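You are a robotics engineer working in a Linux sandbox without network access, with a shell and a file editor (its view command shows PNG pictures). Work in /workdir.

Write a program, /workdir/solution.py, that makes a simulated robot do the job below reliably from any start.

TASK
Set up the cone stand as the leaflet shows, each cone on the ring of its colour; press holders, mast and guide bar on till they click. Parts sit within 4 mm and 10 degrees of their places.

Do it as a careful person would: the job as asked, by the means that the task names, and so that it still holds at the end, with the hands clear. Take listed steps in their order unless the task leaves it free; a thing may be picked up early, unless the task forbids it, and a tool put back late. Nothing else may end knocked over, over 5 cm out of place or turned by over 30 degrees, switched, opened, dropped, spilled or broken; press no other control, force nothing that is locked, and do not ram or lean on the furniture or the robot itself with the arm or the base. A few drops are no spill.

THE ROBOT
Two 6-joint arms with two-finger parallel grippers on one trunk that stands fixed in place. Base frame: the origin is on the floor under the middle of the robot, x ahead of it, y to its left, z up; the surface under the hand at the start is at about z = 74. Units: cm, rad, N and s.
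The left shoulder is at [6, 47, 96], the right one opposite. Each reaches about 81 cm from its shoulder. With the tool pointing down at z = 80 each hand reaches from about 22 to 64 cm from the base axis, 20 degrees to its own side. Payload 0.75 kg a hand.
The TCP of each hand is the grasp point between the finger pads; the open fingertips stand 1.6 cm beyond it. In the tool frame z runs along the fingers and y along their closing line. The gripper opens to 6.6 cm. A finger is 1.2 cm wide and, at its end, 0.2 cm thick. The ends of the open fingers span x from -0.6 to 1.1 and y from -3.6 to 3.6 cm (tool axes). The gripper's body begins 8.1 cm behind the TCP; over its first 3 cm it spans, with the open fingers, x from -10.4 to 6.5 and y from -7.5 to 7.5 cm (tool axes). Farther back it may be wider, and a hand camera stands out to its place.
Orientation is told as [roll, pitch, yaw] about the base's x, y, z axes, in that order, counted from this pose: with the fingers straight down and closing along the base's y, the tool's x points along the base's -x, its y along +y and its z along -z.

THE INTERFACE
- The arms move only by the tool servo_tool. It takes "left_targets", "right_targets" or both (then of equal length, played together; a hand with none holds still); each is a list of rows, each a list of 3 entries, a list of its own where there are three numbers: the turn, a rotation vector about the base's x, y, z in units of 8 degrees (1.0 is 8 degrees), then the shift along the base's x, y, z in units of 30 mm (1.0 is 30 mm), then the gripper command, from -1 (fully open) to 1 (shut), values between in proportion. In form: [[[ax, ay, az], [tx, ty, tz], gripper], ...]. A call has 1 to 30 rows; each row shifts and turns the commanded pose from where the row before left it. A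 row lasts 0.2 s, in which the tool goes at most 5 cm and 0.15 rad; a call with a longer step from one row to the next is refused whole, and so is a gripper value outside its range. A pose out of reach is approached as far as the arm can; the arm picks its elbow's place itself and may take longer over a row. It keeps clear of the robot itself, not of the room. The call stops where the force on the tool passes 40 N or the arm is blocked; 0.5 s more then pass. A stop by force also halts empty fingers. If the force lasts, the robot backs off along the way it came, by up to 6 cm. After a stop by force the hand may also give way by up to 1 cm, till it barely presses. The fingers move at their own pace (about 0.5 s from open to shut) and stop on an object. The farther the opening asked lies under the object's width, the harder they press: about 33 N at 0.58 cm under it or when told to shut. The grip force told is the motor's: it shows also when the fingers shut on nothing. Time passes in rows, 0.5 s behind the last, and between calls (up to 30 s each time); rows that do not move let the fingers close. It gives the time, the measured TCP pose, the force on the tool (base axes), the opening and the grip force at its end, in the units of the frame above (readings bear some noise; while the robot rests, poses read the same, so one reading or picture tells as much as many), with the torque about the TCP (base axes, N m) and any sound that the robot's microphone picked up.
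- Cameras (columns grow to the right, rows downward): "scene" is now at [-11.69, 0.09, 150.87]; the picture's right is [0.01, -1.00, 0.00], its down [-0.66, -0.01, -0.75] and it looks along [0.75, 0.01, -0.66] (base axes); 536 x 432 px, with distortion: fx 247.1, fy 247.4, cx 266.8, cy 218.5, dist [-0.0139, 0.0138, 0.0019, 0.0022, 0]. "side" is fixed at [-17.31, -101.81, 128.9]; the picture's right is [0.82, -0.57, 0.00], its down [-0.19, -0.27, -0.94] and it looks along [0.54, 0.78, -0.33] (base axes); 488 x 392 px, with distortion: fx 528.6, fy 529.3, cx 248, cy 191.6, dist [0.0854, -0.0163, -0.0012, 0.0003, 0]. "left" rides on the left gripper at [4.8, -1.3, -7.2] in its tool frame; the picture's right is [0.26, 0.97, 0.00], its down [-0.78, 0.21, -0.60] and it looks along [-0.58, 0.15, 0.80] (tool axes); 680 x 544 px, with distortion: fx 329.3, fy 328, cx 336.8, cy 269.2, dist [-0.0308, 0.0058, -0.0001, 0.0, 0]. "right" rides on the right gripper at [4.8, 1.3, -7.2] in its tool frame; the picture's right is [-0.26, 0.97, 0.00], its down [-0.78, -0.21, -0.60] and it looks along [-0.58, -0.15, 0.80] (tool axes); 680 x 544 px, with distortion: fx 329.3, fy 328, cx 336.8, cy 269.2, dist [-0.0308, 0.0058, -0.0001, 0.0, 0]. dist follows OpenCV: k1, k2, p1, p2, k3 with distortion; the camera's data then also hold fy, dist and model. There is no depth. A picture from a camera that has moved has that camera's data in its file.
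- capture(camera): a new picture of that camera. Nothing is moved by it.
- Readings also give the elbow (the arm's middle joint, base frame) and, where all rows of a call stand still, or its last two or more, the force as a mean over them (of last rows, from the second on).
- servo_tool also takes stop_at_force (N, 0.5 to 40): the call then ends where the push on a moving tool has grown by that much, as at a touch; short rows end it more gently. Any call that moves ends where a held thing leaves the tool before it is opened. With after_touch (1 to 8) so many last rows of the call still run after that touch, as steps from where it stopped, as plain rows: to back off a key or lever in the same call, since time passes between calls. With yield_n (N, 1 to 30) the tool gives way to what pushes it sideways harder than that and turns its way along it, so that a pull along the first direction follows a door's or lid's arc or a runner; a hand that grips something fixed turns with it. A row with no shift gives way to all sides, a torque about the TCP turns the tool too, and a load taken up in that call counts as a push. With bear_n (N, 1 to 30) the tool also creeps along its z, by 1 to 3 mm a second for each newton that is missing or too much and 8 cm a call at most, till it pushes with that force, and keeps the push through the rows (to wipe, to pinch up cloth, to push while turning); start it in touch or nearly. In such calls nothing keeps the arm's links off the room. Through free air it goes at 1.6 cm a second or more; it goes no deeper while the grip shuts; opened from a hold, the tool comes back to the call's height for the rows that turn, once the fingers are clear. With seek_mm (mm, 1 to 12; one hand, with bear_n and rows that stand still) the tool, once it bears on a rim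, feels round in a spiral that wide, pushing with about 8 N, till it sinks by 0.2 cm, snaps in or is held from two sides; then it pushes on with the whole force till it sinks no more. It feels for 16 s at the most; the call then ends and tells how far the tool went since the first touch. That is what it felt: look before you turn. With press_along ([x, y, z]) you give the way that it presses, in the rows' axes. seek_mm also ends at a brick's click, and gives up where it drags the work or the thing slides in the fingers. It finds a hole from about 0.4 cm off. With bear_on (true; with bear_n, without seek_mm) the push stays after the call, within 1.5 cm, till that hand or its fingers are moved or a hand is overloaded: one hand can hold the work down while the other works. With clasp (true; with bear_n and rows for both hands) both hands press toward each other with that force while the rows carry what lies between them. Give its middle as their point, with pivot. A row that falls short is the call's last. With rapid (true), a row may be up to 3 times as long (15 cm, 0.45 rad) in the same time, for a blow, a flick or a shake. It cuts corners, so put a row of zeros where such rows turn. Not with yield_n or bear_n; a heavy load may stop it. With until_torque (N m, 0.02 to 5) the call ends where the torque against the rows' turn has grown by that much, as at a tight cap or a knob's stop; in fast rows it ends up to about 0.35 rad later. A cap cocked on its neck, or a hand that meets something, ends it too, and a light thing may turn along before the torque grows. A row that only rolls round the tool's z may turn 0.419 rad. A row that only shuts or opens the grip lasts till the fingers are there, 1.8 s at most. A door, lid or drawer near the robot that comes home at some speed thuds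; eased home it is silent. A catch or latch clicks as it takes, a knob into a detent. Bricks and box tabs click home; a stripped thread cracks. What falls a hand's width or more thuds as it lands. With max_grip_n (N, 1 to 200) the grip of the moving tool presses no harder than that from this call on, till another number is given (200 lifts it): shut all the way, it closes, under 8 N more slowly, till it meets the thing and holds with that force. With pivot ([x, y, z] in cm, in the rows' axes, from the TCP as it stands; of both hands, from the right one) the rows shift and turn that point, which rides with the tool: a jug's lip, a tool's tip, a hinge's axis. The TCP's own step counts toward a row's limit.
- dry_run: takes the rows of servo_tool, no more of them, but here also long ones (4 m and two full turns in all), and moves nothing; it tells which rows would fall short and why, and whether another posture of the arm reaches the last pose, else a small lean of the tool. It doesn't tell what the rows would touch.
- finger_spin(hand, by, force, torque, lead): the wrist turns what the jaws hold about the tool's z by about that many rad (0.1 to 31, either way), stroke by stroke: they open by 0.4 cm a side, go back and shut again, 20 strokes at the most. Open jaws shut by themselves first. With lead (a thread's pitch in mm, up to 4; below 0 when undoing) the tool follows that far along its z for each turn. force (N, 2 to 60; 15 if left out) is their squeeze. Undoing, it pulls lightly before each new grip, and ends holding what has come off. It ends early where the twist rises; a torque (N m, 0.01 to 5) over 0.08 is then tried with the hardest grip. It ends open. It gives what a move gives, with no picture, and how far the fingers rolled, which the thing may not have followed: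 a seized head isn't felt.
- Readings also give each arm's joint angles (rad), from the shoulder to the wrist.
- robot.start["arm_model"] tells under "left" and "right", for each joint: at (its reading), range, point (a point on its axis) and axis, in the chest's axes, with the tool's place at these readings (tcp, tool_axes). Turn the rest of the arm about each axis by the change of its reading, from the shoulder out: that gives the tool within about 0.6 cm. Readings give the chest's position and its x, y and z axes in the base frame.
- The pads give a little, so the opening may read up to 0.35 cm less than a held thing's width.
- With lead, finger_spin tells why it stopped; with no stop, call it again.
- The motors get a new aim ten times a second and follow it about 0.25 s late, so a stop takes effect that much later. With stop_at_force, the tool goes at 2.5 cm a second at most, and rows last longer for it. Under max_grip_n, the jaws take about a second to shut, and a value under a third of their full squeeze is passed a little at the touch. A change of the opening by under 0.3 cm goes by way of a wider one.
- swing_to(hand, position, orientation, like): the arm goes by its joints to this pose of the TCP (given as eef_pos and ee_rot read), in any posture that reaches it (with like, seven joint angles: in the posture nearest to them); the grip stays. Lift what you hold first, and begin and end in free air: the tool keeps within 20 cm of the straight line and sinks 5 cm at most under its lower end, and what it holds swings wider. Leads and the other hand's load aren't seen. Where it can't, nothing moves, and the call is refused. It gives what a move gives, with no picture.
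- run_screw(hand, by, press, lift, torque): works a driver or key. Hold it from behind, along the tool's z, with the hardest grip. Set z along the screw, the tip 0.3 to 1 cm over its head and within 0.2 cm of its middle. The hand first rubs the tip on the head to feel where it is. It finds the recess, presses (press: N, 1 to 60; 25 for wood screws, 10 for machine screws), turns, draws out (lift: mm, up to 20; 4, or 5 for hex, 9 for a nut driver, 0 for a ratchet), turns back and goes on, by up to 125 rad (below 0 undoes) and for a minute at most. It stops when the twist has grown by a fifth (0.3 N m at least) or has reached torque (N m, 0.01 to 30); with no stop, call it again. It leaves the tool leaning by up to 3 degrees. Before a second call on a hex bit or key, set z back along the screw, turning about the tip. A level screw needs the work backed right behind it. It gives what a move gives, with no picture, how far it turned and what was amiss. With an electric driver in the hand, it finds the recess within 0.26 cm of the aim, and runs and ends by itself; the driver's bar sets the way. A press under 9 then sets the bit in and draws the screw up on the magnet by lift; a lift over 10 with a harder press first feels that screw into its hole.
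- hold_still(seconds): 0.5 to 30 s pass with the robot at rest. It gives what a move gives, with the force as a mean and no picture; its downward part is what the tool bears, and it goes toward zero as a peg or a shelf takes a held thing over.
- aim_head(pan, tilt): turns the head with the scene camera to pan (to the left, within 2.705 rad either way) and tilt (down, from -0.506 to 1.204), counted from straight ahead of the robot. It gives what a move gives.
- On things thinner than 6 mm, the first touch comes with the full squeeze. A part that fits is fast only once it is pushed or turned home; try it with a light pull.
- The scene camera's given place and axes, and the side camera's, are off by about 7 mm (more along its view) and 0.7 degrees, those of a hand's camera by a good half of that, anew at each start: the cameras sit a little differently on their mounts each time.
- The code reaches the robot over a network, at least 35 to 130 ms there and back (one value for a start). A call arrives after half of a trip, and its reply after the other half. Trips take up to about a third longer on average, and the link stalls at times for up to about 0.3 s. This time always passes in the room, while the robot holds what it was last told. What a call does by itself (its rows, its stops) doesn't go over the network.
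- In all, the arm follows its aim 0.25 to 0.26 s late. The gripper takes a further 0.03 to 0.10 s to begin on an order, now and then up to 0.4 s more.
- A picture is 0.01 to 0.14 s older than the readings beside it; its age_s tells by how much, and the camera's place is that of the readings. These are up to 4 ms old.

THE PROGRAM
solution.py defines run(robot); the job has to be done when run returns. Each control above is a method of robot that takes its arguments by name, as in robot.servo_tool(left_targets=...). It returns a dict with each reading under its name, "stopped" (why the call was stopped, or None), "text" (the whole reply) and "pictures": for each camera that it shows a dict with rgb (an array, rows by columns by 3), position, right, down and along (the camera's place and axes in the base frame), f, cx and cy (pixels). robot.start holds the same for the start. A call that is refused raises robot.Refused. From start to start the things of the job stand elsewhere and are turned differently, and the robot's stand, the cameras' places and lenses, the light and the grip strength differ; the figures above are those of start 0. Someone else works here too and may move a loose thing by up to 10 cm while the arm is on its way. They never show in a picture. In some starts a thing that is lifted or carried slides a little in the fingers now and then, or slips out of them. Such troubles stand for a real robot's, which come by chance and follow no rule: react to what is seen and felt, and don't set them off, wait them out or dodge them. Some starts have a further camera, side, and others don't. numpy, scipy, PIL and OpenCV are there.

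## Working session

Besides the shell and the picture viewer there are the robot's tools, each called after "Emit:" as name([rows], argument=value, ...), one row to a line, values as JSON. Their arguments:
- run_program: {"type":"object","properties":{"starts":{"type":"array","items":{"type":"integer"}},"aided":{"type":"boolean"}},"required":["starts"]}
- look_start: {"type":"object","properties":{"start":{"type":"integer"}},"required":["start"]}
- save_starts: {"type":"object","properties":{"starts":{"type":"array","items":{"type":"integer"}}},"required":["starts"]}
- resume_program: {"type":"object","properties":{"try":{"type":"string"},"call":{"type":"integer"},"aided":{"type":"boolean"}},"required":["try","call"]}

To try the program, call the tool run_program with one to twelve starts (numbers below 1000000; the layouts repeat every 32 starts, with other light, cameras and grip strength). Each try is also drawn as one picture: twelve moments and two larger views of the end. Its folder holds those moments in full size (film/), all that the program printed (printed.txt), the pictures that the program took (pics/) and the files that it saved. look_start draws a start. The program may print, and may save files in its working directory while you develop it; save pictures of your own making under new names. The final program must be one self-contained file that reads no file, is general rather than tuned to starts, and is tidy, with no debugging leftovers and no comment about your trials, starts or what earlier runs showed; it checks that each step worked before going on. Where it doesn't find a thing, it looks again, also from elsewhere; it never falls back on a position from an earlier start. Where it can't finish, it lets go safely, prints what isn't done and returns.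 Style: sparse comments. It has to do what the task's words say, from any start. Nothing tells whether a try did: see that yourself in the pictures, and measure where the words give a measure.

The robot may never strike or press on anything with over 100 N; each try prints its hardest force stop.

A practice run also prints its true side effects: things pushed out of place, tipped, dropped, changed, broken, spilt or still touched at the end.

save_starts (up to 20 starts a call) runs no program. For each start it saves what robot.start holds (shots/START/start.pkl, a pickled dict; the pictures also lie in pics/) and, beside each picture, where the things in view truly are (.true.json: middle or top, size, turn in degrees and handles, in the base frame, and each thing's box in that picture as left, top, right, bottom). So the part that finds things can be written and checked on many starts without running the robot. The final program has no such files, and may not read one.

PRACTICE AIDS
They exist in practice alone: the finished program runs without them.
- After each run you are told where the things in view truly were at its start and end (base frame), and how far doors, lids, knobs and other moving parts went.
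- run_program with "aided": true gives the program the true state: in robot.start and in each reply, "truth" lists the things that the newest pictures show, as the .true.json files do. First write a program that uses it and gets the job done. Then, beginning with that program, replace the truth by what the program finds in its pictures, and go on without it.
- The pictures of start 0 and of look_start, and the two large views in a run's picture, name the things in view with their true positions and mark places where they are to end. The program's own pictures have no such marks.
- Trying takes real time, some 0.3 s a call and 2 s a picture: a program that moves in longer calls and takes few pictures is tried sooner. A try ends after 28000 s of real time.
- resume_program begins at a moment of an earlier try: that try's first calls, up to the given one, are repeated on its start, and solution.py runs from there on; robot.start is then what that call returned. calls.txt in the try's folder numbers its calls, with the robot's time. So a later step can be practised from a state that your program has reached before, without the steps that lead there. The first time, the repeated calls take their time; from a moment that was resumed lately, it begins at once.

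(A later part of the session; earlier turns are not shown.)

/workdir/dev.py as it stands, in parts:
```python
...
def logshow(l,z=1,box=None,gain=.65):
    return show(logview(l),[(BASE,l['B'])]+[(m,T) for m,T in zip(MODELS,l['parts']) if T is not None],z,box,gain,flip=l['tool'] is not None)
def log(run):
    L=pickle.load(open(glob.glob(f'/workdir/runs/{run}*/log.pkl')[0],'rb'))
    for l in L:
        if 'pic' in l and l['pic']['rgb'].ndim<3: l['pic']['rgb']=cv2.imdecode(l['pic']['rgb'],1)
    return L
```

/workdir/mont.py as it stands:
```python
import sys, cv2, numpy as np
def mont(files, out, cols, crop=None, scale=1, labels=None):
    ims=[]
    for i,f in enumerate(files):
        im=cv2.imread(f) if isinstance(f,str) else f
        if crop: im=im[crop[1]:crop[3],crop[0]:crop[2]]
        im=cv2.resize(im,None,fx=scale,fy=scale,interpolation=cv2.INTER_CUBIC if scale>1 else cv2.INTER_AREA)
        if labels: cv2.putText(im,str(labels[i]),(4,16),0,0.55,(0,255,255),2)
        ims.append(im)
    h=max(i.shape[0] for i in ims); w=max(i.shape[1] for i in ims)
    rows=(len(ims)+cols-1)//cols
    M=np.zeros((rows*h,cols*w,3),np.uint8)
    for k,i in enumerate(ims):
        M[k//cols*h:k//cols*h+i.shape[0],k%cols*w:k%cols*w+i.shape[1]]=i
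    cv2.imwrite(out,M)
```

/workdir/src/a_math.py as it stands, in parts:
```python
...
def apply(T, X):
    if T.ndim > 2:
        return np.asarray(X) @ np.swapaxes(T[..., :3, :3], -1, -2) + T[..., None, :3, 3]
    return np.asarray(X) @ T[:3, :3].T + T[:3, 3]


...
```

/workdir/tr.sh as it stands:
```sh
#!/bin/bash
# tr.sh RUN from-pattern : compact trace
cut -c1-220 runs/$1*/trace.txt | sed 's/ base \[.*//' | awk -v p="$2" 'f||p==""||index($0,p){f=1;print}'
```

```bash
cd /workdir && cat src/i_job.py
```

```text
# ---------------------------------------------------------------- the job

PATIENCE = 7


class Job(Rig):
    def __init__(self, robot):
        super().__init__(robot)
        for cone, y in zip(self.cones, PIN_Y.values()):
            cone.seat = pose([0, y, 0.28])
        self.mast.seat, self.bar.seat = pose([0, 0, 0.2]), pose([0, 0, 0.2 + MAST_LENGTH - TIP_LENGTH])
        self.stages = [self.holders, self.cones, [self.mast], [self.bar]]
        self.current, self.offered = None, set()

    def seat(self, part):
        return self.errors.frame() @ part.seat

    def offset(self, part):
        return part.T[:3, 3] - self.seat(part)[:3, 3]

    def raised(self, part, height, aside=(0, 0)):
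        """The tool's pose that has the part so far above its seat."""
        return shifted(self.seat(part), np.r_[aside, height]) @ inv(part.local)

    def clicked(self):
        return any(word in sound for sound in self.left.heard for word in ("snap", "click"))

    def wishes(self, arm, part):
        return rate_seats(self.room, arm, part, self.seat(part)).max(1)

    def choose_holder(self):
        """Pairs the loose holders with the free pins, and gives the one that is easiest to fit."""
        holders = [h for h in self.holders if not h.fitted]
        seats = [pose(y * EY) for y in PIN_Y.values() if not any(h.fitted and h.seat[1, 3] == y for h in self.holders)]
        scores = np.full((len(holders), len(seats)), -10.0)
        for arm in self.arms:
            here = np.array([rate_picks(self.room, arm, h).max(1) for h in holders])
            there = np.array([rate_seats(self.room, arm, holders[0], self.errors.frame() @ s).max(1) for s in seats])
            scores = np.maximum(scores, (here[:, None] + there).max(2))
        scores -= [[np.linalg.norm(h.middle - apply(self.errors.frame(), s[:3, 3])) / 100 for s in seats] for h in holders]
        i, j = max(zip(*linear_sum_assignment(scores, maximize=True)), key=lambda pair: scores[pair])
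        holders[i].seat = seats[j]
        return holders[i]

    def choose_cone(self):
        """The cone that the others, once fitted, would hamper most."""
        cones = [c for c in self.cones if not c.fitted]

        def hampered(cone):
            others = [(c.kind.solids, self.seat(c)) for c in cones if c is not cone]
            here, scores = np.array([rate_picks(self.room, arm, cone).max(1) for arm in self.arms]), []
            for more in ([], others):
                there = np.array([rate_seats(self.room, arm, cone, self.seat(cone), more).max(1) for arm in self.arms])
                scores.append(max((here + there).max(), here.max() + there.max() - 2.5, -1))
            return 1.05 * scores[0] - scores[1] - 0.02 * abs(cone.seat[1, 3])

        return max(cones, key=hampered)

    def choose_grip(self, part):
        """The arm and grip that get a part to its seat: at once, by way of the other hand, or with a stop between."""
        kind, options = part.kind, []
        there = {arm: self.wishes(arm, part) for arm in self.arms}
        here = {arm: rate_picks(self.room, arm, part) for arm in self.arms}
        for arm in self.arms:
            here[arm] += 0.2 * min(part.mishaps, 4) * self.room.random.normal(size=here[arm].shape)
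            for scores in (here[arm] + there[arm][:, None], here[arm] - 10):
                options += [(scores[g, k], arm, g, k) for g, k in best_first(scores, 1)]
        for arm in self.arms if kind is not HOLDER_KIND else ():
            for g, in best_first(np.where(kind.firm, here[arm].max(1), -np.inf), 48):
                k = here[arm][g].argmax()
                if here[arm][g, k] + there[arm.other].max() - 2 > max(option[0] for option in options) + 0.2:
                    plan = plan_handover(self.room, arm, part, kind.turns[k] @ kind.grips[g], there[arm.other])
                    if plan:
                        options.append((here[arm][g, k] + there[arm.other][plan[2]] - 2, arm, g, k))
        if not options:
            return None
        score, arm, g, k = max(options, key=lambda option: option[0])
        return score, arm, kind.turns[k] @ kind.grips[g]

    def take(self, arm, part, grip):
        """Grips a part, lying or held out, after a look from close by. False if it has to be planned anew."""
        kind, planned = part.kind, part.T @ grip
        giver = part.bearer if part.bearer in self.arms else None
        arm.opening = kind.wide
        self.travel(arm, arm.solve(backed(planned, BACK)))
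        view = self.look(arm, part)
        if view.found.get(part) is False and part.mishaps < 3:
            if giver:
                raise Trouble(f"{part.name} wasn't seen in the other hand")
            part.mishaps += 1
            self.lose(part)
        if self.room.unsure:
            self.identify(view, arm)
        if not part.known:
            return False
        goal = part.T @ grip
        miss = np.linalg.norm(between(planned, goal).reshape(2, 3), axis=1)
        way = arm.solve(np.array([backed(goal, d) for d in (0, 2, 4.5)]))
        if self.room.clearance(arm, way, arm.gap, self.room.obstacles([part])).min() < -0.4 \
                or (miss > ([2.5, 20 * DEG] if giver else [1.2, 10 * DEG])).any():
            return False
        self.slide(arm, backed(goal, 4.5), backed(goal, 1.2))
        self.slide(arm, goal, pace=0.6, free=kind.is_firm(grip))
        if arm.settle(goal, 0.3, 2) > 1.0:
            raise Trouble(f"the hand didn't get to {part.name}")
        arm.grip(0)
        if arm.gap < 0.25:
            arm.grip(kind.wide)
            if not giver:
                self.lose(part)
            raise Trouble(f"the hand missed {part.name}")
        part.put(part.T, arm)
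        part.local[1, 3] -= apply(part.local, apply(grip, PINCH))[1]
        part.blur(0.25, 3)
        arm.load = part
        if giver:
            giver.load = None
            giver.grip(kind.wide)
            self.slide(giver, backed(giver.tool(), 5))
        else:
            self.slide(arm, shifted(arm.tool(), (kind.entry + 2 if part in self.offered else 4.5) * EZ))
        self.offered.discard(part)
        self.check(arm, True)
        return True

    def pick(self, part):
        """Takes a part, or else a neighbour that is in the way of the fingers."""
        choice = self.choose_grip(part)
        if choice:
            _, arm, grip = choice
            self.park(arm.other)
            return self.take(arm, part, grip)
        near = [p for p in self.parts if p.loose and p is not part and distances([(p.kind.solids, p.T)], part.middle, 20) < 9]
        for other in sorted(near, key=lambda p: np.linalg.norm(p.middle - part.middle)):
            for arm in self.arms:
                for g, k in best_first(rate_picks(self.room, arm, other), 1):
                    self.park(arm.other)
                    return self.take(arm, other, other.kind.turns[k] @ other.kind.grips[g])
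        self.lose(part)
        raise Trouble(f"no grip on {part.name}")

    def release(self, arm, part, T, bearer=None):
        arm.send([arm.q] * 2)
        arm.grip(max(part.kind.narrow, min(arm.gap + 1.5, OPEN)))
        arm.load = None
        part.put(T, bearer)
        self.slide(arm, backed(arm.tool(), 4.5), pace=0.8)

    def set_down(self, arm, part):
        """Puts a part down in a free place, if possible one from which it can go straight to its seat."""
        there = {a: self.wishes(a, part) for a in self.arms} if part is self.current else {arm: np.zeros(1)}
        held, taker = part.local, max(there, key=lambda a: there[a].max() + (a is arm))
        for lean in (0, 0.25, 0.5, 0.9):
            rests = plan_rests(self.room, arm, part, taker, lean)
            if rests:
                break
        else:
            raise Trouble(f"no place to put {part.name} down")

        def worth(T):
            part.put(T)
            return max((rate_picks(self.room, a, part) + there[a][:, None]).max() for a in there)

        T = max(rests, key=worth)
        part.mishaps += 1
        part.bearer, part.local = arm, held
        self.park(arm.other)
        self.travel(arm, arm.solve(shifted(T @ inv(held), 4 * EZ)))
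        self.look(arm)
        self.slide(arm, shifted(T @ inv(part.local), 0.8 * EZ))
        self.slide(arm, shifted(T @ inv(part.local), -0.25 * EZ), pace=0.4, free=False)
        part.blur(0.3, 3)
        self.release(arm, part, T)

    def hand_over(self, giver, part):
        """Passes a part to the other hand so that it can be fitted from there. False if there is no such way."""
        kind, taker = part.kind, giver.other
        if kind is HOLDER_KIND or not kind.is_firm(inv(part.local)):
            return False
        self.park(taker)
        plan = plan_handover(self.room, giver, part, inv(part.local), self.wishes(taker, part))
        if plan is None and np.isfinite(self.wishes(giver, part)).any():
            plan = plan_handover(self.room, giver, part, inv(part.local), np.where(kind.firm, kind.likings, -np.inf))
        if plan is None:
            return False
        _, q, g, k = plan
        self.travel(giver, q)
        self.look(giver)
        if not self.take(taker, part, kind.turns[k] @ kind.grips[g]):
            raise Trouble(f"{part.name} wasn't where the other hand expected it")
        return True

    def watch(self, arm, part):
        """Brings the free hand's camera before the place where the part meets its seat."""
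        B, mouth = self.errors.frame(), self.seat(part)[:3, 3] + part.kind.entry * EZ
        points = mouth + np.concatenate([ring(0.7, z, n=4) for z in (-0.5, 1, 2.5)])
        if part is self.bar:
            along = (1, 0.8 * arm.side, -0.65)
        else:
            along = (1, 0.15 * arm.side, -0.55)
            rings = sorted(PIN_Y.values(), key=lambda y: abs(y - part.seat[1, 3]))[:2]
            points = np.r_[points, apply(B, np.concatenate([ring(3.4, 0, y, 6) for y in rings]))]
        lowered = arm.other.solve(self.raised(part, 0))
        self.travel(arm, self.viewpoint(arm, points, 17, along, 3, lowered))

    def aligned(self, arm, part):
        """Looks at the held part and its seat. False unless both were seen."""
        if part is not self.bar:
            view = self.look(arm)
            return bool(view.base and view.found.get(part))
        view = self.look(arm)
        seen = self.measure(self.mast, view, arm, [(0.2, 0.1), (0.5, 0.1)], 0.68)
        part.seat[:2, 3] = apply(self.mast.local, MAST_LENGTH * EZ)[:2]
        return bool(seen and view.found.get(part))

    def centre(self, arm, part, height, aside, within):
        self.slide(arm, self.raised(part, height, aside), pace=0.6)
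        for _ in range(3):
            miss = self.offset(part) - np.r_[aside, height]
            if np.hypot(*miss[:2]) < within and abs(miss[2]) < 0.25:
                break
            self.check(arm, arm.follow([arm.solve(shifted(arm.tool(), -miss))]))

    def enter(self, arm, part):
        """Brings the part over its seat and into the mouth of it, with the other hand's camera to help at need."""
        kind, eye = part.kind, arm
        if part is self.bar:
            self.settle_in(self.mast)
        self.travel(arm, arm.solve(self.raised(part, kind.entry + 2)))
        seen = self.aligned(arm, part) and kind.round and part.mishaps < 2
        for aside in ((0, 0), (0, 0), (0, 0), (0.2, 0), (-0.2, 0), (0, 0.2), (0, -0.2)):
            for _ in range(0 if seen else 2):
                eye = arm.other
                self.watch(eye, part)
                if self.aligned(eye, part):
                    break
            if self.base_lost:
                raise Trouble("the base isn't where it was")
            self.offered.add(part)
            self.base_touched = True
            self.centre(arm, part, kind.entry + 0.45, aside, 0.12)
            self.slide(arm, self.raised(part, max(kind.entry - 1.1, 0.1), aside), pace=0.3, free=False)
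            for force in (4, 8):
                if not self.clicked() and self.offset(part)[2] > kind.entry - 0.6:
                    self.check(arm, arm.push(arm.q, force, part.T[:3, 3]))
            self.errors.doubt_base(0.15, 0.4)
            if self.clicked():
                return
            self.aligned(eye, part)
            miss = self.offset(part)
            if miss[2] < kind.entry - 0.45 and np.hypot(*miss[:2]) < 0.7 and kind.differ(part.T[:3, :3], self.seat(part)[:3, :3]) < 12 * DEG:
                return
            self.slide(arm, shifted(arm.tool(), (kind.entry + 1.2 - miss[2]) * EZ), pace=0.6, free=False)
            seen = eye is not arm and self.aligned(eye, part)
        raise Trouble(f"{part.name} didn't find its seat")

    def press(self, arm, part):
        """Pushes straight down, harder each time, till the part clicks or, if it has no catch, is home."""
        home = arm.solve(self.raised(part, 0))
        for force in (4, 8, 13, 19, 26) if part.kind.clicks else (3, 7):
            if self.clicked() or (not part.kind.clicks and self.offset(part)[2] < 0.15):
                return
            self.check(arm, arm.push(home, force, part.T[:3, 3]))

    def insert(self, arm, part):
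        kind = part.kind
        self.park(arm.other)
        arm.heard.clear()
        try:
            self.enter(arm, part)
            if not self.clicked():
                self.slide(arm, self.raised(part, 0.3 * kind.clicks), pace=0.45, free=False)
                self.press(arm, part)
        except Trouble:
            if not (kind.clicks and self.clicked()):
                raise
        self.errors.doubt_base(*((0.5, 1.2) if kind.clicks else (0.2, 0.5)))
        if kind.clicks and not self.clicked():
            raise Trouble(f"{part.name} didn't click")
        part.fitted = kind.clicks
        self.release(arm, part, self.seat(part), self.errors)
        self.settle_in(part)
        if not (kind.clicks or self.inspect(part, arm)):
            raise Trouble(f"{part.name} doesn't sit right")

    def settle_in(self, part):
        part.put(self.seat(part), self.errors)
        part.cov = None
        part.blur(0.1, 0.7)

    def inspect(self, part, arm=None):
        """Looks at a seat. A part found there is fitted if it is a cone that sits right, and else counts as loose."""
        part.fitted = False
        seat = self.seat(part)
        for attempt in range(0 if arm else 1, 3):
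            self.settle_in(part)
            if attempt:
                arm = self.arms[(seat[1, 3] < 0) ^ (attempt > 1)]
                self.park(arm.other)
                view = self.view(arm, apply(seat, part.kind.shell[::2, :3]), 14 + part.kind.length / 2, (1, 0.3 * arm.side, -0.5), part)
            else:
                view = self.look(arm, part)
            miss = self.offset(part)
            if view.found[part] and not part.kind.clicks and np.hypot(*miss[:2]) < 0.55 and miss[2] < 0.4 \
                    and angle(part.T[:3, 2], EZ) < 7 * DEG:
                self.settle_in(part)
                part.fitted = True
                return True
            if view.found[part] and attempt:
                part.put(part.T)
                return False
        self.offered.discard(part)
        self.lose(part)
        return False

    def deliver(self, arm, part):
        """Does the next thing with a held part."""
        if part is not self.current:
            return self.set_down(arm, part)
        self.look(arm)
        turn = best_turn(self.room, arm, part, self.seat(part)) if part.kind.is_firm(inv(part.local)) else None
        if turn is not None:
            part.seat = part.seat @ turn
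            self.insert(arm, part)
        elif not self.hand_over(arm, part):
            self.set_down(arm, part)

    def withdraw(self, arm):
        """Gets a hand out of a tight place after a step has failed."""
        if arm.load and arm.gap < 0.25:
            self.lose(arm.load)
        part, T = arm.load, arm.tool()
        grip, shell = (inv(part.local), part.kind.shell) if part else (None, None)
        if self.room.clearance(arm, arm.q[None], arm.gap, self.room.bodies([part]), grip, shell)[0] > 1:
            return
        if not part and arm.gap < 3:
            arm.grip(3)
        for way in [backed(T, 6)] * (part is None) + [shifted(T, 6 * EZ), shifted(T, 4 * EZ)]:
            if arm.ease(arm.solve(way)) > -0.25:
                arm.follow(arm.line(way, 0.8), free=False)
                return

    def review(self):
        """Checks that the cones are still on; their place is all that holds them."""
        scene = self.overview()
        for cone in self.cones:
            if filled(scene, cone.pieces, cone.T, self.around(cone)) < 0.6:
                self.inspect(cone)
        for arm in self.arms:
            self.park(arm)
        return all(cone.fitted for cone in self.cones)

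    def step(self):
        """Does the next thing that is due. True when all is done."""
        stage = next((stage for stage in self.stages if not all(p.fitted for p in stage)), None)
        holding = [arm for arm in self.arms if arm.load]
        gone = [part for part in self.offered if not part.known]
        if self.room.board is None or self.base_lost:
            self.find_base()
        elif holding:
            self.deliver(holding[0], holding[0].load)
        elif gone:
            self.inspect(gone[0])
        elif stage is None:
            return self.review()
        elif self.room.unsure or not all(part.known for part in stage):
            self.search(stage)
        else:
            self.current = self.choose_holder() if stage is self.holders else self.choose_cone() if stage is self.cones else stage[0]
            self.pick(self.current)
        return False

    def work(self):
        for arm in self.arms:
            self.calibrate(arm)
        failures = 0
        for _ in range(110):
            count = sum(part.fitted for part in self.parts)
            try:
                if self.step():
                    return
                failures *= sum(part.fitted for part in self.parts) <= count
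            except Exception as trouble:
                print("Trouble:", trouble)
                failures += 1
                if self.current:
                    self.current.mishaps += 1
                for arm in self.arms:
                    self.withdraw(arm)
                if failures > PATIENCE:
                    return

    def finish(self):
        """Puts down what is still held and takes the hands away."""
        self.current = None
        for arm in self.arms:
            for _ in range(3):
                try:
                    if arm.load:
                        self.set_down(arm, arm.load)
                    self.park(arm)
                    break
                except Exception as trouble:
                    print("Trouble:", trouble)
                    self.withdraw(arm)


def run(robot):
    job = Job(robot)
    try:
        job.work()
    finally:
        job.finish()
    undone = [part.name for part in job.parts if not part.fitted]
    print("Not fitted: " + ", ".join(undone) if undone else "The cone stand is set up.")
```

```bash
cd /workdir && cat xlib.py skip.py; ./tr.sh 021_start0 | tail -70
```

```text
import pickle, time, traceback, builtins
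np.set_printoptions(precision=2,suppress=True,linewidth=170)
LOG=[]; T0=time.time(); SPENT={}; TXT=[]
def say(*a): TXT.append(' '.join(map(str,a)))
def print(*a): say(*a); builtins.print(*a)
class Spy:
    def __init__(s,r): s._r=r; s.start=r.start; s.Refused=r.Refused; s.last=r.start.get('truth') or []; s.cap=None; s.n=0; s.clock=0; s.fmax=0; s.F={}; s.resets={'left':0,'right':0}; s.cmd={h:pose(r.start[h+'_eef_pos'],Rotation.from_euler('xyz',r.start[h+'_ee_rot']).as_matrix()@np.diag([-1.,1,-1])) for h in s.resets}
    def __getattr__(s,n):
        f=getattr(s._r,n)
        def g(**k):
            t=time.time(); rep=f(**k); s.last=rep.get('truth') or s.last; s.n+=1; SPENT[n]=SPENT.get(n,0)+time.time()-t; s.clock=rep.get('clock',s.clock)
            if n=='capture': s.cap=rep
            for h in s.cmd:
                for rv,tv,_ in k.get(h+'_targets',()): s.cmd[h]=nudge(s.cmd[h],np.r_[np.array(tv)*3,np.array(rv)*8*DEG])
                if h+'_targets' in k and (rep.get('stopped') or any('out of reach' in key for key in rep)): s.resets[h]+=1
            for h in ('left','right'):
                if h+'_contact_force' in rep: s.F[h]=rep[h+'_contact_force']; s.fmax=max(s.fmax,np.linalg.norm(rep[h+'_contact_force']))
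            if rep.get('heard') or rep.get('stopped'): say('    >> heard',rep.get('heard'),'stopped',rep.get('stopped'))
            if any('out of reach' in key for key in rep): say('    >> out of reach')
            return rep
        return g
def tr(rig,name,near=None):
    c=[t for t in rig.robot.last if name in t['name']]
    if not c: return None
    t=c[0] if near is None else min(c,key=lambda t:np.linalg.norm(np.array(t['centre'])-near))
    return t['centre'],t['tilt'],t['yaw']
def trp(rig,part):
    if not part.known: return 'unknown'
    n,m={HOLDER_KIND:('holder',2.1),CONE_KIND:('overlock',5.3),MAST_KIND:('mast',12.6),BAR_KIND:('bar',.85)}[part.kind]
    c=apply(part.T,[0,0,m]); t=tr(rig,n,c); b=tr(rig,'stand base'); tilt=round(np.degrees(angle(part.T[:3,2],EZ)))
    if not t: return f'est {c} tilt {tilt}'
    s=f'true {t[0]} tilt {t[1]}/{tilt} err {c-t[0]}'
    return s+(f' base {b[0][:2]} {b[2]} err {rig.errors.x[:2]-b[0][:2]}' if b else '')
def short(p): return p.name.split()[1][:3]
def snap(self,arm,v,cam):
    LOG.append(dict(cam=cam,pic=dict(self.robot.cap['pictures'][cam]),T=v.T,gain=v.gain,tool=arm and arm.tool(),gap=arm and arm.gap,truth=self.robot.last,B=self.errors.frame(),
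        parts=[p.T if p.known else None for p in self.parts],arms=[(a.q,a.gap,a.tool(),a.mount) for a in self.arms],x=self.errors.x.copy(),cov=self.errors.cov.copy(),board=self.room.board,leaflet=self.room.leaflet,call=self.robot.n))
_look=Rig.look; _measure=Rig.measure; _search_model=search_model; FITS=[]
def search_model(*a):
    f=_search_model(*a); FITS.append(f); return f
def measure(self,part,view,arm,*doubts):
    FITS.clear(); r=_measure(self,part,view,arm,*doubts)
    if part.fitted and FITS: say("        seated",short(part),r,[round(f.support,2) for f in FITS],trp(self,part))
    if r is not None:
        f=max(FITS,key=lambda f:f.support); self.told.append(f"{short(part)}{'+' if r else '-' if part.known else ' LOST'}{f.support:.2f}"[:-3].replace('0.','')+f'{f.support:.2f}'[1:])
    return r
def look(self,arm,*wanted):
    W=arm.tool(); t0=time.process_time(); self.told=[]; before=[(p.T if p.known else None,p.cov) for p in self.parts]; v=_look(self,arm,*wanted); m=between(W,arm.tool())
    say('  look',len(LOG),arm.name,'base',v.base,np.linalg.norm(m[:3]).round(2),np.degrees(np.linalg.norm(m[3:])).round(1),' '.join(self.told),f'{time.process_time()-t0:.1f}s')
    for p in self.parts:
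        if p in wanted or p.bearer in self.arms: say('       ',short(p),trp(self,p))
    snap(self,arm,v,arm.name); LOG[-1]['before']=before
    return v
Rig.look=look; Rig.measure=measure
_overview=Rig.overview
def overview(self,*a):
    v=_overview(self,*a); say('  look',len(LOG),'scene'); snap(self,None,v,'scene'); return v
Rig.overview=overview
_identify=Rig.identify
def identify(self,view,arm):
    old=[p for p in self.parts if p.known]; _identify(self,view,arm)
    for p in self.parts:
        if p.known and p not in old: say('      new',short(p),trp(self,p).split(' base')[0])
Rig.identify=identify
def trace(cls,name,after=None):
    f=getattr(cls,name)
    def g(self,*a,**k):
        d=' '.join(x.name for x in a if hasattr(x,'name'))
        if not after: say(f'[{self.robot.n} t{self.robot.clock:.0f} r{time.time()-T0:.0f}] {name} {d}')
        try: r=f(self,*a,**k)
        except Trouble: raise
        except Exception:
            if name=='step': say(traceback.format_exc(limit=-3))
            raise
        if after:
            s=after(self,r,*a)
            if s: say(f'    {name} {d}:',s)
        return r
    setattr(cls,name,g)
def held(s,r,arm,*a):
    near=arm.load and arm.load.seat is not None and np.linalg.norm(s.offset(arm.load))<7
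    return f"F {s.robot.F[arm.name]} gap {arm.gap}"+(f' off {s.offset(arm.load)} '+(trp(s,arm.load) if s.robot.last else '') if near else '')
for n in ('take','hand_over','insert','set_down','search','find_base','inspect','review','finish'): trace(Job,n)
for n in ('slide','centre','press'): trace(Job,n,held)
trace(Job,'step',lambda s,r:'')
trace(Job,'choose_grip',lambda s,r,p:r and f'{r[0]:.2f} {r[1].name} pinch {apply(r[2],PINCH)} z {r[2][:3,2]} toolz {(p.T@r[2])[:3,2]}')
STATES=[]; _step=Job.step; AK=('aim','play','sag','drive_cov','opening','gain','mount'); PK=('local','cov','seat','fitted','mishaps'); JK=('head_error','head_gain','base_touched','base_lost')
def step(j):
    ix=lambda p:None if p is None else j.parts.index(p); B=[None,j.left,j.right,j.errors]
    STATES.append(copy.deepcopy(dict(call=j.robot.n,x=j.errors.x,cov=j.errors.cov,arms=[({k:getattr(a,k) for k in AK},ix(a.load)) for a in j.arms],parts=[({k:getattr(p,k) for k in PK},B.index(p.bearer)) for p in j.parts],
        room=(j.room.board,j.room.leaflet,j.room.unsure),job={k:getattr(j,k) for k in JK},current=ix(j.current),offered=[ix(p) for p in j.offered])))
    return _step(j)
Job.step=step
def restore(j,s):
    px=lambda i:None if i is None else j.parts[i]; B=[None,j.left,j.right,j.errors]
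    j.errors.x,j.errors.cov=s['x'],s['cov']; j.room.board,j.room.leaflet,j.room.unsure=s['room']; vars(j).update(s['job']); j.current=px(s['current']); j.offered={px(i) for i in s['offered']}
    for a,(d,l) in zip(j.arms,s['arms']): vars(a).update(d); a.load=px(l)
    for p,(d,b) in zip(j.parts,s['parts']): vars(p).update(d); p.bearer=B[b]
RESUME=None; PATIENCE=2; MOVES=[]; _ld=Arm.learn_drive; _push=Arm.push
def learn_drive(a,miss,way):
    MOVES.append(dict(side=a.side,call=a.robot.n,q=a.q.copy(),miss=miss,way=way,sag=a.sag,play=a.play,aim=a.aim.copy(),load=a.load and a.load.name,cmd=a.robot.cmd[a.name].copy(),resets=a.robot.resets[a.name],J=a.jacobian())); _ld(a,miss,way)
def push(a,q,force,point):
    z=a.tool()[:3,3]; r=_push(a,q,force,point); say(f'    push {force}: F {a.robot.F[a.name]} moved {a.tool()[:3,3]-z}'); return r
Arm.learn_drive=learn_drive; Arm.push=push
_init=Job.__init__
def init(j,robot):
    _init(j,robot)
    if RESUME:
        restore(j,pickle.loads(RESUME)); j.calibrate=lambda arm:None; robot.n=pickle.loads(RESUME)['call']
Job.__init__=init
_run=run
def run(robot):
    spy=Spy(robot)
    try: _run(spy)
    finally:
        for l in LOG: l['pic']['rgb']=cv2.imencode('.png',np.asarray(l['pic']['rgb']))[1]
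        pickle.dump(LOG,open('log.pkl','wb')); pickle.dump(STATES,open('states.pkl','wb')); pickle.dump(MOVES,open('moves.pkl','wb')); print(f'sim {spy.clock:.0f} real {time.time()-T0:.0f} cpu {time.process_time():.0f} looks {len(LOG)} fmax {spy.fmax:.0f}'); open('trace.txt','w').write('\n'.join(TXT)+'\n')

# dev: mast and bar only, with phantom cones as obstacles
_i2=Job.__init__; _ob=Room.obstacles
def init2(j,robot): _i2(j,robot); j.stages=j.stages[2:]; j.review=lambda:True
def obstacles(s,without=()): return _ob(s,without)+([(CONE_KIND.solids,s.errors.frame()@pose([0,y,.28])) for y in PIN_Y.values()] if s.board is not None else [])
Job.__init__=init2; Room.obstacles=obstacles
  look 8 right base True 0.11 0.2 hol+0.88 mas+0.76 gui+0.77 0.5s
  look 9 right base True 0.05 0.1 hol+0.90 yel+0.92 red+0.84 0.3s
  look 10 left base None 0.0 0.0 hol+0.85 hol LOST0.28 mas+0.87 gui+0.76 0.3s
      new hol true [64.0, 32.7, 77.0] tilt 31/30 err [ 1.   -0.33  0.11]
      new blu true [40.7, 39.7, 76.3] tilt 96/97 err [ 1.1  -0.26  0.09]
    choose_grip the mast: 2.72 right pinch [ 0.   0.  16.5] z [-0.   -0.97 -0.26] toolz [-0.02  0.24 -0.97]
[28 t71 r121] take right the mast
  look 11 right base True 0.04 0.1 hol+0.88 yel-0.48 mas+0.97 gui+0.68 0.5s
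        mas true [47.5, 0.6, 76.6] tilt 90/89 err [ 0.94 -0.27 -0.06]
    slide right: F [2.0, 1.5, 0.4] gap 3.39
    slide right: F [-0.5, 0.9, -0.1] gap 3.39
    slide right: F [3.6, 3.2, -1.0] gap 0.84
  look 12 right base True 0.02 0.0 mas+0.93 gui+0.68 0.4s
        mas true [47.3, 0.3, 79.9] tilt 89/89 err [ 0.96 -0.26 -0.04]
[35 t86 r138] insert right the mast
  look 13 right base None 0.0 0.0 gre+0.86 mas+0.95 0.2s
        mas true [58.2, 0.6, 94.2] tilt 1/1 err [ 0.92 -0.45  0.04]
  look 14 left base True 0.06 0.2 mas+0.89 0.4s
        mas true [58.2, 0.6, 94.3] tilt 1/1 err [ 0.85 -0.4   0.07]
    slide right: F [6.0, 3.6, -0.7] gap 0.84 off [ 0.04 -0.14  2.35] true [58.1, 0.4, 92.6] tilt 1/0 err [ 0.84 -0.38  0.05]
    centre right the mast: F [3.3, 2.7, -1.1] gap 0.84 off [-0.06 -0.07  2.41] true [58.1, 0.5, 92.6] tilt 1/0 err [ 0.83 -0.42  0.11]
    slide right: F [-2.6, -2.1, -1.2] gap 0.84 off [-0.05 -0.15  0.98] true [58.0, 0.5, 91.2] tilt 0/0 err [ 0.84 -0.47  0.08]
  look 15 left base True 0.01 0.0 mas+0.93 0.3s
        mas true [58.0, 0.5, 91.2] tilt 0/1 err [ 0.88 -0.45 -0.02]
    slide right: F [4.4, 2.2, -1.9] gap 0.84 off [ 0.17 -0.07  0.5 ] true [58.1, 0.5, 90.8] tilt 1/0 err [ 0.88 -0.47  0.  ]
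    >> heard snap stopped None
    push 4: F [-4.5, -1.6, 8.3] moved [-0.16  0.04 -0.49]
    press right the mast: F [-4.5, -1.6, 8.3] gap 0.84 off [ 0.07 -0.15  0.01] true [58.0, 0.5, 90.3] tilt 0/1 err [ 0.84 -0.45  0.01]
    slide right: F [-0.6, 0.2, -1.1] gap 2.97
    choose_grip the guide bar: 1.37 left pinch [0.  0.  1.1] z [ 0.   -0.5  -0.87] toolz [ 0.05 -0.48 -0.88]
[50 t124 r182] take left the guide bar
  look 16 left base None 0.0 0.0 hol+1.00 gui+0.96 0.2s
        gui true [41.7, 0.5, 76.3] tilt 0/1 err [ 0.89 -0.35  0.08]
    slide left: F [-3.0, 2.8, 0.2] gap 3.59
    slide left: F [0.9, -0.6, -1.2] gap 3.59
    slide left: F [3.1, -2.4, -0.8] gap 1.48
  look 17 left base None 0.0 0.0 gui+0.96 0.2s
        gui true [41.8, 0.6, 80.6] tilt 0/3 err [ 0.83 -0.37  0.02]
[57 t138 r199] hand_over left the guide bar
  look 18 left base True 0.06 0.1 hol+0.95 yel+0.80 red+0.84 gui+0.94 0.4s
        gui true [47.4, -2.8, 91.7] tilt 17/19 err [ 0.83 -0.34  0.02]
[61 t159 r227] take right the guide bar
  look 19 right base True 0.03 0.1 hol+0.89 gui+0.82 0.2s
        gui true [47.4, -2.8, 91.7] tilt 17/16 err [ 0.93 -0.2  -0.03]
    slide right: F [1.9, 1.1, -0.5] gap 3.55
    slide right: F [1.2, 1.2, 0.3] gap 3.55
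    slide left: F [-0.5, 0.7, -0.9] gap 3.61
  look 20 right base True 0.03 0.1 gui+0.74 0.3s
        gui true [47.4, -2.9, 91.6] tilt 17/15 err [ 0.85 -0.23  0.05]
[69 t175 r249] insert right the guide bar
  look 21 right base None 0.0 0.0 gui+0.80 0.1s
        gui true [57.8, 0.5, 105.0] tilt 3/2 err [ 0.98 -0.35 -0.02]
        seated mas True [0.83] true [58.0, 0.5, 90.3] tilt 0/0 err [ 0.91 -0.38  0.02]
  look 22 left base True 0.12 0.2 gui+0.90 0.2s
        gui true [57.8, 0.5, 105.0] tilt 3/1 err [ 0.87 -0.37 -0.  ]
        seated mas True [0.98] true [58.0, 0.5, 90.3] tilt 0/0 err [ 0.82 -0.34 -0.06]
    slide right: F [-0.6, -2.0, -0.4] gap 0.72 off [-0.07 -0.06  0.99] true [57.9, 0.5, 103.8] tilt 3/1 err [ 0.85 -0.39 -0.06]
    centre right the guide bar: F [1.1, 0.8, -0.8] gap 0.72 off [ 0.07 -0.03  1.16] true [58.0, 0.5, 103.9] tilt 3/1 err [ 0.89 -0.37  0.01]
    slide right: F [-0.8, 0.0, 0.1] gap 0.72 off [ 0.05 -0.05  0.21] true [58.0, 0.5, 102.9] tilt 2/0 err [ 0.85 -0.39  0.06]
  look 23 left base True 0.0 0.0 gui+0.93 0.2s
        gui true [58.0, 0.5, 102.9] tilt 2/1 err [ 0.81 -0.38  0.03]
        seated mas True [0.98] true [58.0, 0.5, 90.3] tilt 0/0 err [ 0.77 -0.35 -0.06]
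    slide right: F [1.1, 1.9, -0.3] gap 0.72 off [ 0.06 -0.02  0.33] true [58.0, 0.5, 103.1] tilt 1/0 err [ 0.82 -0.36 -0.02]
    >> heard snap stopped None
    push 4: F [-1.4, -1.6, 8.2] moved [ 0.   -0.02 -0.36]
    press right the guide bar: F [-1.4, -1.6, 8.2] gap 0.72 off [ 0.06 -0.05 -0.04] true [58.0, 0.5, 102.8] tilt 0/0 err [ 0.83 -0.39 -0.09]
    slide right: F [1.1, -0.5, -0.5] gap 3.4
[87 t220 r314] finish 
Not fitted: a holder, a holder, a holder, a holder, the yellow cone, the green cone, the red cone, the blue cone
sim 235 real 327 cpu 19 looks 24 fmax 10
```

```bash
cd /workdir && ./tr.sh 021_start14 | tail -110
```

```text
    centre right the mast: F [2.2, 1.5, -0.1] gap 0.9 off [0.06 0.1  2.5 ] true [58.4, 5.3, 92.8] tilt 2/1 err [-0.5 -0.1  0. ]
    slide right: F [3.2, 3.1, 3.0] gap 0.9 off [0.38 0.34 2.24] true [58.2, 5.4, 92.5] tilt 2/1 err [-0.4  -0.19  0.04]
    push 4: F [1.4, 2.1, 7.5] moved [-0.01  0.02 -0.07]
    push 8: F [1.2, 2.3, 12.4] moved [-0.02  0.03 -0.03]
  look 15 left base True 0.01 0.0 yel+0.76 red+0.74 mas+0.78 gui+0.97 0.6s
        mas true [58.2, 5.4, 92.4] tilt 2/2 err [-0.45 -0.4   0.02]
    slide right: F [-1.6, -2.0, -1.9] gap 0.9 off [ 0.14 -0.72  2.49] true [58.1, 5.4, 92.8] tilt 3/3 err [-0.47 -0.46 -0.02]
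  look 16 left base True 0.01 0.0 yel+0.76 red+0.72 mas+0.79 gui+0.98 0.6s
        mas true [58.1, 5.4, 92.8] tilt 3/3 err [-0.51 -0.44  0.02]
    slide right: F [-1.0, -0.4, -0.8] gap 0.9 off [ 0.15 -0.32  2.27] true [58.3, 5.2, 92.5] tilt 4/0 err [-0.52 -0.34  0.07]
    centre right the mast: F [-3.1, -1.7, -0.6] gap 0.9 off [0.12 0.   2.84] true [58.2, 5.5, 93.0] tilt 4/0 err [-0.5  -0.34  0.14]
    slide right: F [-2.8, -2.4, 3.3] gap 0.9 off [0.33 0.2  2.15] true [58.3, 5.5, 92.4] tilt 5/1 err [-0.44 -0.4   0.05]
    push 4: F [-0.4, 0.7, 6.9] moved [ 0.01 -0.    0.01]
    push 8: F [4.4, 2.8, 13.4] moved [ 0.09 -0.05 -0.04]
  look 17 left base True 0.01 0.0 yel+0.79 red+0.72 mas+0.73 gui+0.98 0.6s
        mas true [58.4, 5.4, 92.4] tilt 5/1 err [-0.44 -0.42 -0.03]
    slide right: F [2.8, 1.9, -1.0] gap 0.9 off [ 0.28 -0.64  2.59] true [58.4, 5.3, 92.9] tilt 5/2 err [-0.47 -0.46 -0.02]
  look 18 left base True 0.01 0.0 yel+0.76 red+0.74 mas+0.73 gui+0.97 0.6s
        mas true [58.4, 5.3, 92.9] tilt 5/2 err [-0.57 -0.38 -0.03]
    slide right: F [4.0, 2.6, -0.6] gap 0.9 off [-0.14  0.07  2.23] true [58.1, 5.6, 92.6] tilt 5/0 err [-0.52 -0.39 -0.07]
    centre right the mast: F [-2.9, -1.9, -1.3] gap 0.9 off [-0.06 -0.04  2.57] true [58.2, 5.5, 92.9] tilt 5/1 err [-0.53 -0.31 -0.03]
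    slide right: F [0.7, 1.1, 1.8] gap 0.9 off [0.31 0.26 2.05] true [58.3, 5.5, 92.4] tilt 6/1 err [-0.47 -0.33 -0.05]
    push 4: F [2.7, 1.9, 8.2] moved [ 0.07 -0.07 -0.05]
    push 8: F [0.3, -0.2, 11.8] moved [ 0.12 -0.13  0.01]
  look 19 left base True 0.0 0.0 yel+0.80 red+0.73 mas+0.74 gui+0.99 0.5s
        mas true [58.5, 5.3, 92.4] tilt 7/2 err [-0.49 -0.39 -0.07]
    slide right: F [-0.4, -0.1, -1.2] gap 0.9 off [ 0.14 -0.63  2.78] true [58.5, 5.3, 93.1] tilt 8/2 err [-0.48 -0.47 -0.03]
  look 20 left base True 0.0 0.0 yel+0.79 red+0.74 mas+0.74 gui+0.97 0.9s
        mas true [58.5, 5.3, 93.1] tilt 8/2 err [-0.58 -0.44 -0.1 ]
    slide right: F [1.9, 0.9, -1.0] gap 0.9 off [ 0.23 -0.09  2.45] true [58.5, 5.4, 92.9] tilt 6/0 err [-0.6  -0.39 -0.15]
    centre right the mast: F [1.9, 0.9, -1.0] gap 0.9 off [ 0.23 -0.09  2.45] true [58.5, 5.4, 92.9] tilt 6/0 err [-0.6  -0.39 -0.15]
    slide right: F [0.1, 0.6, 1.3] gap 0.9 off [0.21 0.3  2.02] true [58.4, 5.6, 92.4] tilt 7/1 err [-0.59 -0.39 -0.08]
    push 4: F [3.3, 2.3, 8.2] moved [ 0.06 -0.06 -0.08]
    push 8: F [1.9, 0.6, 11.6] moved [ 0.06 -0.1  -0.07]
  look 21 left base True 0.0 0.0 yel+0.81 red+0.74 mas+0.73 gui+0.98 0.7s
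        mas true [58.5, 5.5, 92.4] tilt 7/0 err [-0.47 -0.45 -0.14]
    slide right: F [1.9, 1.7, -2.6] gap 0.9 off [0.26 0.01 2.91] true [58.5, 5.5, 93.3] tilt 7/1 err [-0.45 -0.37 -0.1 ]
  look 22 left base True 0.0 0.0 yel+0.80 red+0.74 mas+0.74 gui+0.99 0.6s
        mas true [58.5, 5.5, 93.3] tilt 7/2 err [-0.53 -0.37 -0.12]
    slide right: F [1.5, 0.8, -1.6] gap 0.9 off [-0.3  -0.05  2.19] true [58.1, 5.4, 92.6] tilt 6/1 err [-0.62 -0.34 -0.12]
    centre right the mast: F [4.1, 1.9, -2.3] gap 0.9 off [-0.12  0.06  2.77] true [58.2, 5.6, 93.2] tilt 5/0 err [-0.6  -0.42 -0.13]
    slide right: F [3.8, 0.6, 1.8] gap 0.9 off [-0.    0.17  2.02] true [58.1, 5.5, 92.4] tilt 5/1 err [-0.56 -0.4  -0.08]
    push 4: F [-0.6, -0.9, 6.7] moved [ 0.12 -0.15  0.02]
    push 8: F [-1.7, -1.5, 9.5] moved [ 0.1  -0.14 -0.07]
  look 23 left base True 0.0 0.0 yel+0.77 red+0.74 mas+0.74 gui+0.98 0.6s
        mas true [58.2, 5.2, 92.4] tilt 6/0 err [-0.4  -0.39 -0.08]
    slide right: F [2.4, 1.4, -2.7] gap 0.9 off [ 0.05 -0.31  3.17] true [58.3, 5.1, 93.6] tilt 6/1 err [-0.47 -0.34 -0.13]
  look 24 left base True 0.0 0.0 yel+0.77 red+0.74 mas+0.77 gui+0.97 0.8s
        mas true [58.3, 5.1, 93.6] tilt 6/2 err [-0.58 -0.37 -0.1 ]
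    slide right: F [-2.2, -1.1, -0.3] gap 0.9 off [0.04 0.02 2.95] true [58.3, 5.5, 93.3] tilt 5/0 err [-0.56 -0.39 -0.05]
    centre right the mast: F [-0.7, -0.1, -0.2] gap 0.9 off [0.07 0.29 2.8 ] true [58.3, 5.8, 93.1] tilt 4/0 err [-0.59 -0.44 -0.  ]
    slide right: F [1.5, 1.1, 4.1] gap 0.9 off [0.08 0.56 2.1 ] true [58.2, 5.8, 92.4] tilt 5/1 err [-0.52 -0.38 -0.01]
    push 4: F [-0.7, -1.1, 9.2] moved [-0.    0.01  0.  ]
    push 8: F [1.0, -0.3, 11.9] moved [ 0.01 -0.02 -0.13]
  look 25 left base True 0.0 0.0 yel+0.76 red+0.74 mas+0.76 gui+0.97 0.6s
        mas true [58.2, 5.8, 92.4] tilt 5/0 err [-0.47 -0.4  -0.07]
    slide right: F [0.0, 0.2, -0.6] gap 0.9 off [0.05 0.3  2.98] true [58.3, 5.8, 93.3] tilt 5/0 err [-0.59 -0.43 -0.02]
  look 26 left base True 0.0 0.0 yel+0.75 red+0.74 mas+0.74 gui+0.98 0.6s
        mas true [58.3, 5.8, 93.3] tilt 5/2 err [-0.64 -0.41  0.05]
    slide right: F [1.8, 2.0, -2.2] gap 0.9 off [ 0.25 -0.26  2.54] true [58.4, 5.2, 92.9] tilt 2/0 err [-0.59 -0.39 -0.06]
    centre right the mast: F [-0.1, 0.2, -1.2] gap 0.9 off [ 0.02 -0.17  2.74] true [58.2, 5.4, 93.0] tilt 3/0 err [-0.55 -0.39  0.04]
    slide right: F [-1.0, -0.4, 3.7] gap 0.9 off [0.23 0.13 2.05] true [58.4, 5.4, 92.4] tilt 4/1 err [-0.57 -0.38 -0.06]
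    push 4: F [-1.1, -0.4, 6.7] moved [ 0.06 -0.11 -0.22]
    push 8: F [-0.5, -0.9, 3.4] moved [-0.24 -0.1  -1.84]
  look 27 left base True 0.0 0.0 yel+0.75 red+0.75 mas+0.65 gui+0.97 0.8s
        mas true [58.3, 5.2, 90.4] tilt 2/1 err [-0.41 -0.29 -0.  ]
    >> heard snap stopped None
    slide right: F [1.9, 3.2, -0.2] gap 0.89 off [-0.07 -0.13 -0.06] true [58.0, 5.4, 90.3] tilt 0/1 err [-0.47 -0.33 -0.06]
    press right the mast: F [1.9, 3.2, -0.2] gap 0.89 off [-0.07 -0.13 -0.06] true [58.0, 5.4, 90.3] tilt 0/1 err [-0.47 -0.33 -0.06]
    slide right: F [0.9, 1.3, 0.7] gap 2.99
    choose_grip the guide bar: -0.96 right pinch [  0.   -10.2    1.25] z [ 0.    0.17 -0.98] toolz [ 0.    0.14 -0.99]
[109 t224 r355] take right the guide bar
  look 28 right base True 0.03 0.1 red-0.32 blu+0.84 gui+0.97 0.4s
        gui true [37.7, 6.5, 76.1] tilt 0/1 err [-0.42 -0.2  -0.03]
    slide right: F [1.5, 2.3, -0.5] gap 3.58
    slide right: F [1.4, 0.8, 0.1] gap 3.58
    slide right: F [0.8, 2.1, -0.9] gap 1.23
  look 29 right base True 0.06 0.1 blu+0.93 gui+0.95 0.3s
        gui true [37.8, 6.5, 80.5] tilt 0/1 err [-0.49 -0.18 -0.08]
[116 t239 r371] hand_over right the guide bar
  look 30 right base None 0.0 0.0 yel+0.83 red+0.90 gui+0.93 0.3s
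        gui true [41.2, -9.2, 92.0] tilt 18/19 err [-0.52 -0.13  0.15]
[118 t245 r379] take left the guide bar
  look 31 left base True 0.07 0.1 yel+0.87 red+0.88 gui+0.95 0.3s
        gui true [41.2, -9.2, 92.0] tilt 18/18 err [-0.54 -0.24  0.1 ]
    slide left: F [-1.7, 1.2, 0.0] gap 3.58
    slide left: F [0.7, -1.8, 0.2] gap 3.58
    slide right: F [-0.8, -0.5, 0.1] gap 3.62
  look 32 left base None 0.0 0.0 hol+0.89 hol+0.76 yel+0.86 red+1.00 gui+0.81 0.5s
        gui true [41.2, -9.2, 92.0] tilt 18/18 err [-0.6  -0.19  0.06]
[128 t264 r402] insert left the guide bar
  look 33 left base None 0.0 0.0 gui-0.79 0.7s
        gui true [58.0, 5.4, 105.5] tilt 1/0 err [-0.36 -0.46  0.14]
  look 34 right base True 0.08 0.1 gui+0.88 0.3s
        gui true [58.0, 5.4, 105.6] tilt 1/4 err [-0.36 -0.34 -0.05]
        seated mas True [0.95] true [58.0, 5.5, 90.3] tilt 0/0 err [-0.35 -0.44 -0.  ]
    slide left: F [2.7, -1.0, 0.1] gap 1.21 off [-0.   -0.06  1.03] true [58.0, 5.4, 103.8] tilt 3/0 err [-0.36 -0.4  -0.02]
    centre left the guide bar: F [1.1, 0.1, 0.6] gap 1.21 off [0.06 0.03 1.27] true [58.1, 5.5, 104.0] tilt 3/1 err [-0.4  -0.41  0.02]
    slide left: F [0.6, -0.7, 1.2] gap 1.21 off [0.1  0.04 0.26] true [58.1, 5.5, 103.2] tilt 3/1 err [-0.37 -0.39 -0.19]
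  look 35 right base True 0.0 0.0 gui+0.90 0.3s
        gui true [58.1, 5.5, 103.2] tilt 3/2 err [-0.36 -0.37  0.02]
        seated mas True [0.98] true [58.0, 5.5, 90.3] tilt 0/0 err [-0.32 -0.4  -0.02]
    slide left: F [-4.4, 1.5, -0.2] gap 1.21 off [0.08 0.02 0.56] true [58.0, 5.4, 103.3] tilt 3/0 err [-0.25 -0.29  0.01]
    >> heard snap stopped None
    push 4: F [-2.3, 0.6, 4.7] moved [ 0.01  0.09 -0.54]
    press left the guide bar: F [-2.3, 0.6, 4.7] gap 1.22 off [ 0.06  0.12 -0.03] true [58.0, 5.5, 102.8] tilt 2/1 err [-0.29 -0.3  -0.08]
    slide left: F [3.3, -2.1, 0.1] gap 3.41
[142 t295 r443] finish 
Not fitted: a holder, a holder, a holder, a holder, the yellow cone, the green cone, the red cone, the blue cone
sim 304 real 450 cpu 25 looks 36 fmax 14
```

```bash
cd /workdir && ./tr.sh 021_start14 | head -52 | tail -24; cat lv.py; cat dev.py | head -60
```

```text
        mas true [47.2, 5.9, 80.1] tilt 91/90 err [-0.37 -0.27 -0.02]
[28 t70 r120] hand_over left the mast
  look 10 left base None 0.0 0.0 hol+0.74 yel+0.85 red+0.84 mas+0.77 gui+0.99 0.6s
        mas true [37.7, 3.7, 89.8] tilt 84/83 err [-0.38 -0.28 -0.06]
[30 t75 r127] take right the mast
  look 11 right base None 0.0 0.0 red+0.97 blu+1.00 mas+0.94 gui+0.93 0.3s
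        mas true [37.7, 3.7, 89.8] tilt 84/84 err [-0.5  -0.14  0.11]
    slide right: F [-1.4, -2.8, -0.8] gap 3.41
    slide right: F [2.0, 1.7, -0.2] gap 3.41
    slide left: F [2.0, -1.1, 0.3] gap 3.35
  look 12 right base None 0.0 0.0 hol+0.82 gre+0.88 blu+0.99 mas+0.89 gui-0.92 0.4s
        mas true [37.7, 3.7, 89.8] tilt 84/84 err [-0.5  -0.2   0.06]
[39 t95 r151] insert right the mast
  look 13 right base None 0.0 0.0 mas+0.80 0.1s
        mas true [58.3, 5.4, 94.0] tilt 0/0 err [-0.49 -0.45  0.04]
  look 14 left base True 0.15 0.3 yel+0.77 red+0.75 mas+0.66 gui+0.86 0.7s
        mas true [58.2, 5.4, 93.9] tilt 1/2 err [-0.46 -0.25  0.09]
    slide right: F [0.4, 0.1, 0.6] gap 0.9 off [-0.26  0.17  2.19] true [58.0, 5.4, 92.5] tilt 2/1 err [-0.49 -0.18 -0.01]
    centre right the mast: F [2.2, 1.5, -0.1] gap 0.9 off [0.06 0.1  2.5 ] true [58.4, 5.3, 92.8] tilt 2/1 err [-0.5 -0.1  0. ]
    slide right: F [3.2, 3.1, 3.0] gap 0.9 off [0.38 0.34 2.24] true [58.2, 5.4, 92.5] tilt 2/1 err [-0.4  -0.19  0.04]
    push 4: F [1.4, 2.1, 7.5] moved [-0.01  0.02 -0.07]
    push 8: F [1.2, 2.3, 12.4] moved [-0.02  0.03 -0.03]
  look 15 left base True 0.01 0.0 yel+0.76 red+0.74 mas+0.78 gui+0.97 0.6s
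        mas true [58.2, 5.4, 92.4] tilt 2/2 err [-0.45 -0.4   0.02]
from dev import *
L=log(sys.argv[1]); idx=[int(i) for i in sys.argv[2].split(',')]; z=float(sys.argv[3]) if len(sys.argv)>3 else .9
ims=[]
for i in idx:
    l=L[i]
    if 'before' in l: l['parts']=[T if T is not None else b[0] for T,b in zip(l['parts'],l['before'])]
    ims.append(logshow(l,z))
mont(ims,'v/a.png',min(len(ims),3 if z<1 else 2),labels=idx)
import pickle, json, glob, sys, time
from mont import mont
for f in sorted(glob.glob('/workdir/src/*.py')): exec(compile(open(f).read(),f,'exec'))
np.set_printoptions(precision=2,suppress=True,linewidth=170)
def things(s):
    T={}
    for c in ['scene','left','right','side']:
        for t in json.load(open(f'/workdir/shots/{s}/pics/000_{c}.true.json'))['things']: T[(t['name'],tuple(t['centre']))]=t
    return list(T.values())
def start(s): return pickle.load(open(f'/workdir/shots/{s}/start.pkl','rb'))
def rdT(rd,h): return pose(rd[h+'_eef_pos'],Rotation.from_euler('xyz',rd[h+'_ee_rot']).as_matrix()@np.diag([-1.,1,-1]))
def show(view,models,z=1,box=None,gain=.7,others=(),flip=True):
    im=(255*(view.rgb[...,::-1].clip(0,255)/255.)**gain).astype(np.uint8)
    if box is not None and len(box)==3:
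        c=view.project(np.array(box[0],float)); w,h=box[1:]; x0=int(np.clip(c[0]-w/2,0,view.width-w)); y0=int(np.clip(c[1]-h/2,0,view.height-h)); box=(x0,y0,x0+w,y0+h)
    x0,y0,x1,y1=box or (0,0,view.width,view.height)
    im=cv2.resize(im[y0:y1,x0:x1],None,fx=z,fy=z,interpolation=cv2.INTER_CUBIC)
    for pieces,T in models:
        X,N,K=outline(view,pieces,T,others)
        if not len(X): continue
        uv=view.project(apply(T,X)); off,q=find_edges(view,pieces,K,uv,N,2)
        for u,o,qq in zip(uv,off,q):
            cv2.circle(im,tuple(np.round(((u-[x0,y0]+.5)*z-.5)*16).astype(int)),16,(0,255,0) if qq>.15 and abs(o)<1.2 else (255,0,255),-1,cv2.LINE_AA,4)
    return cv2.rotate(im,cv2.ROTATE_180) if flip else im
def logview(l):
    v=View(l['pic'],l.get('gain',1.))
    if l['tool'] is None: v.T=l['T']; return v
    v.T=inv(l['tool'])@l['T']; v.paint(v.blocked,finger_model(l['gap'])[1],np.eye(4)); v.blocked=cv2.dilate(v.blocked,np.ones((7,7))); v.T=l['T']; return v
MODELS=[HOLDER]*4+[cone_model(c) for c in COLOURS]+[MAST,BAR]
def logshow(l,z=1,box=None,gain=.65):
    return show(logview(l),[(BASE,l['B'])]+[(m,T) for m,T in zip(MODELS,l['parts']) if T is not None],z,box,gain,flip=l['tool'] is not None)
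def log(run):
    L=pickle.load(open(glob.glob(f'/workdir/runs/{run}*/log.pkl')[0],'rb'))
    for l in L:
        if 'pic' in l and l['pic']['rgb'].ndim<3: l['pic']['rgb']=cv2.imdecode(l['pic']['rgb'],1)
    return L
```

```bash
cd /workdir && cat > lz.py <<'EOF'
# lz.py RUN i,j,k part zoom w h [dz]: zoom round a part's origin
from dev import *
L=log(sys.argv[1]); idx=[int(i) for i in sys.argv[2].split(',')]; p=int(sys.argv[3]); z=float(sys.argv[4]); w,h=int(sys.argv[5]),int(sys.argv[6]); dz=float(sys.argv[7]) if len(sys.argv)>7 else 0
ims=[logshow(L[i],z,(apply(L[i]['parts'][p],[0,0,dz]),w,h)) for i in idx]
mont(ims,'v/a.png',min(len(ims),max(1,int(1900/(w*z)))),labels=idx)
EOF
python3 lz.py 021_start14 14,15,16,17,19,26 8 4 150 170 1 2>&1 | tail -3
```

```text
(no output)
```

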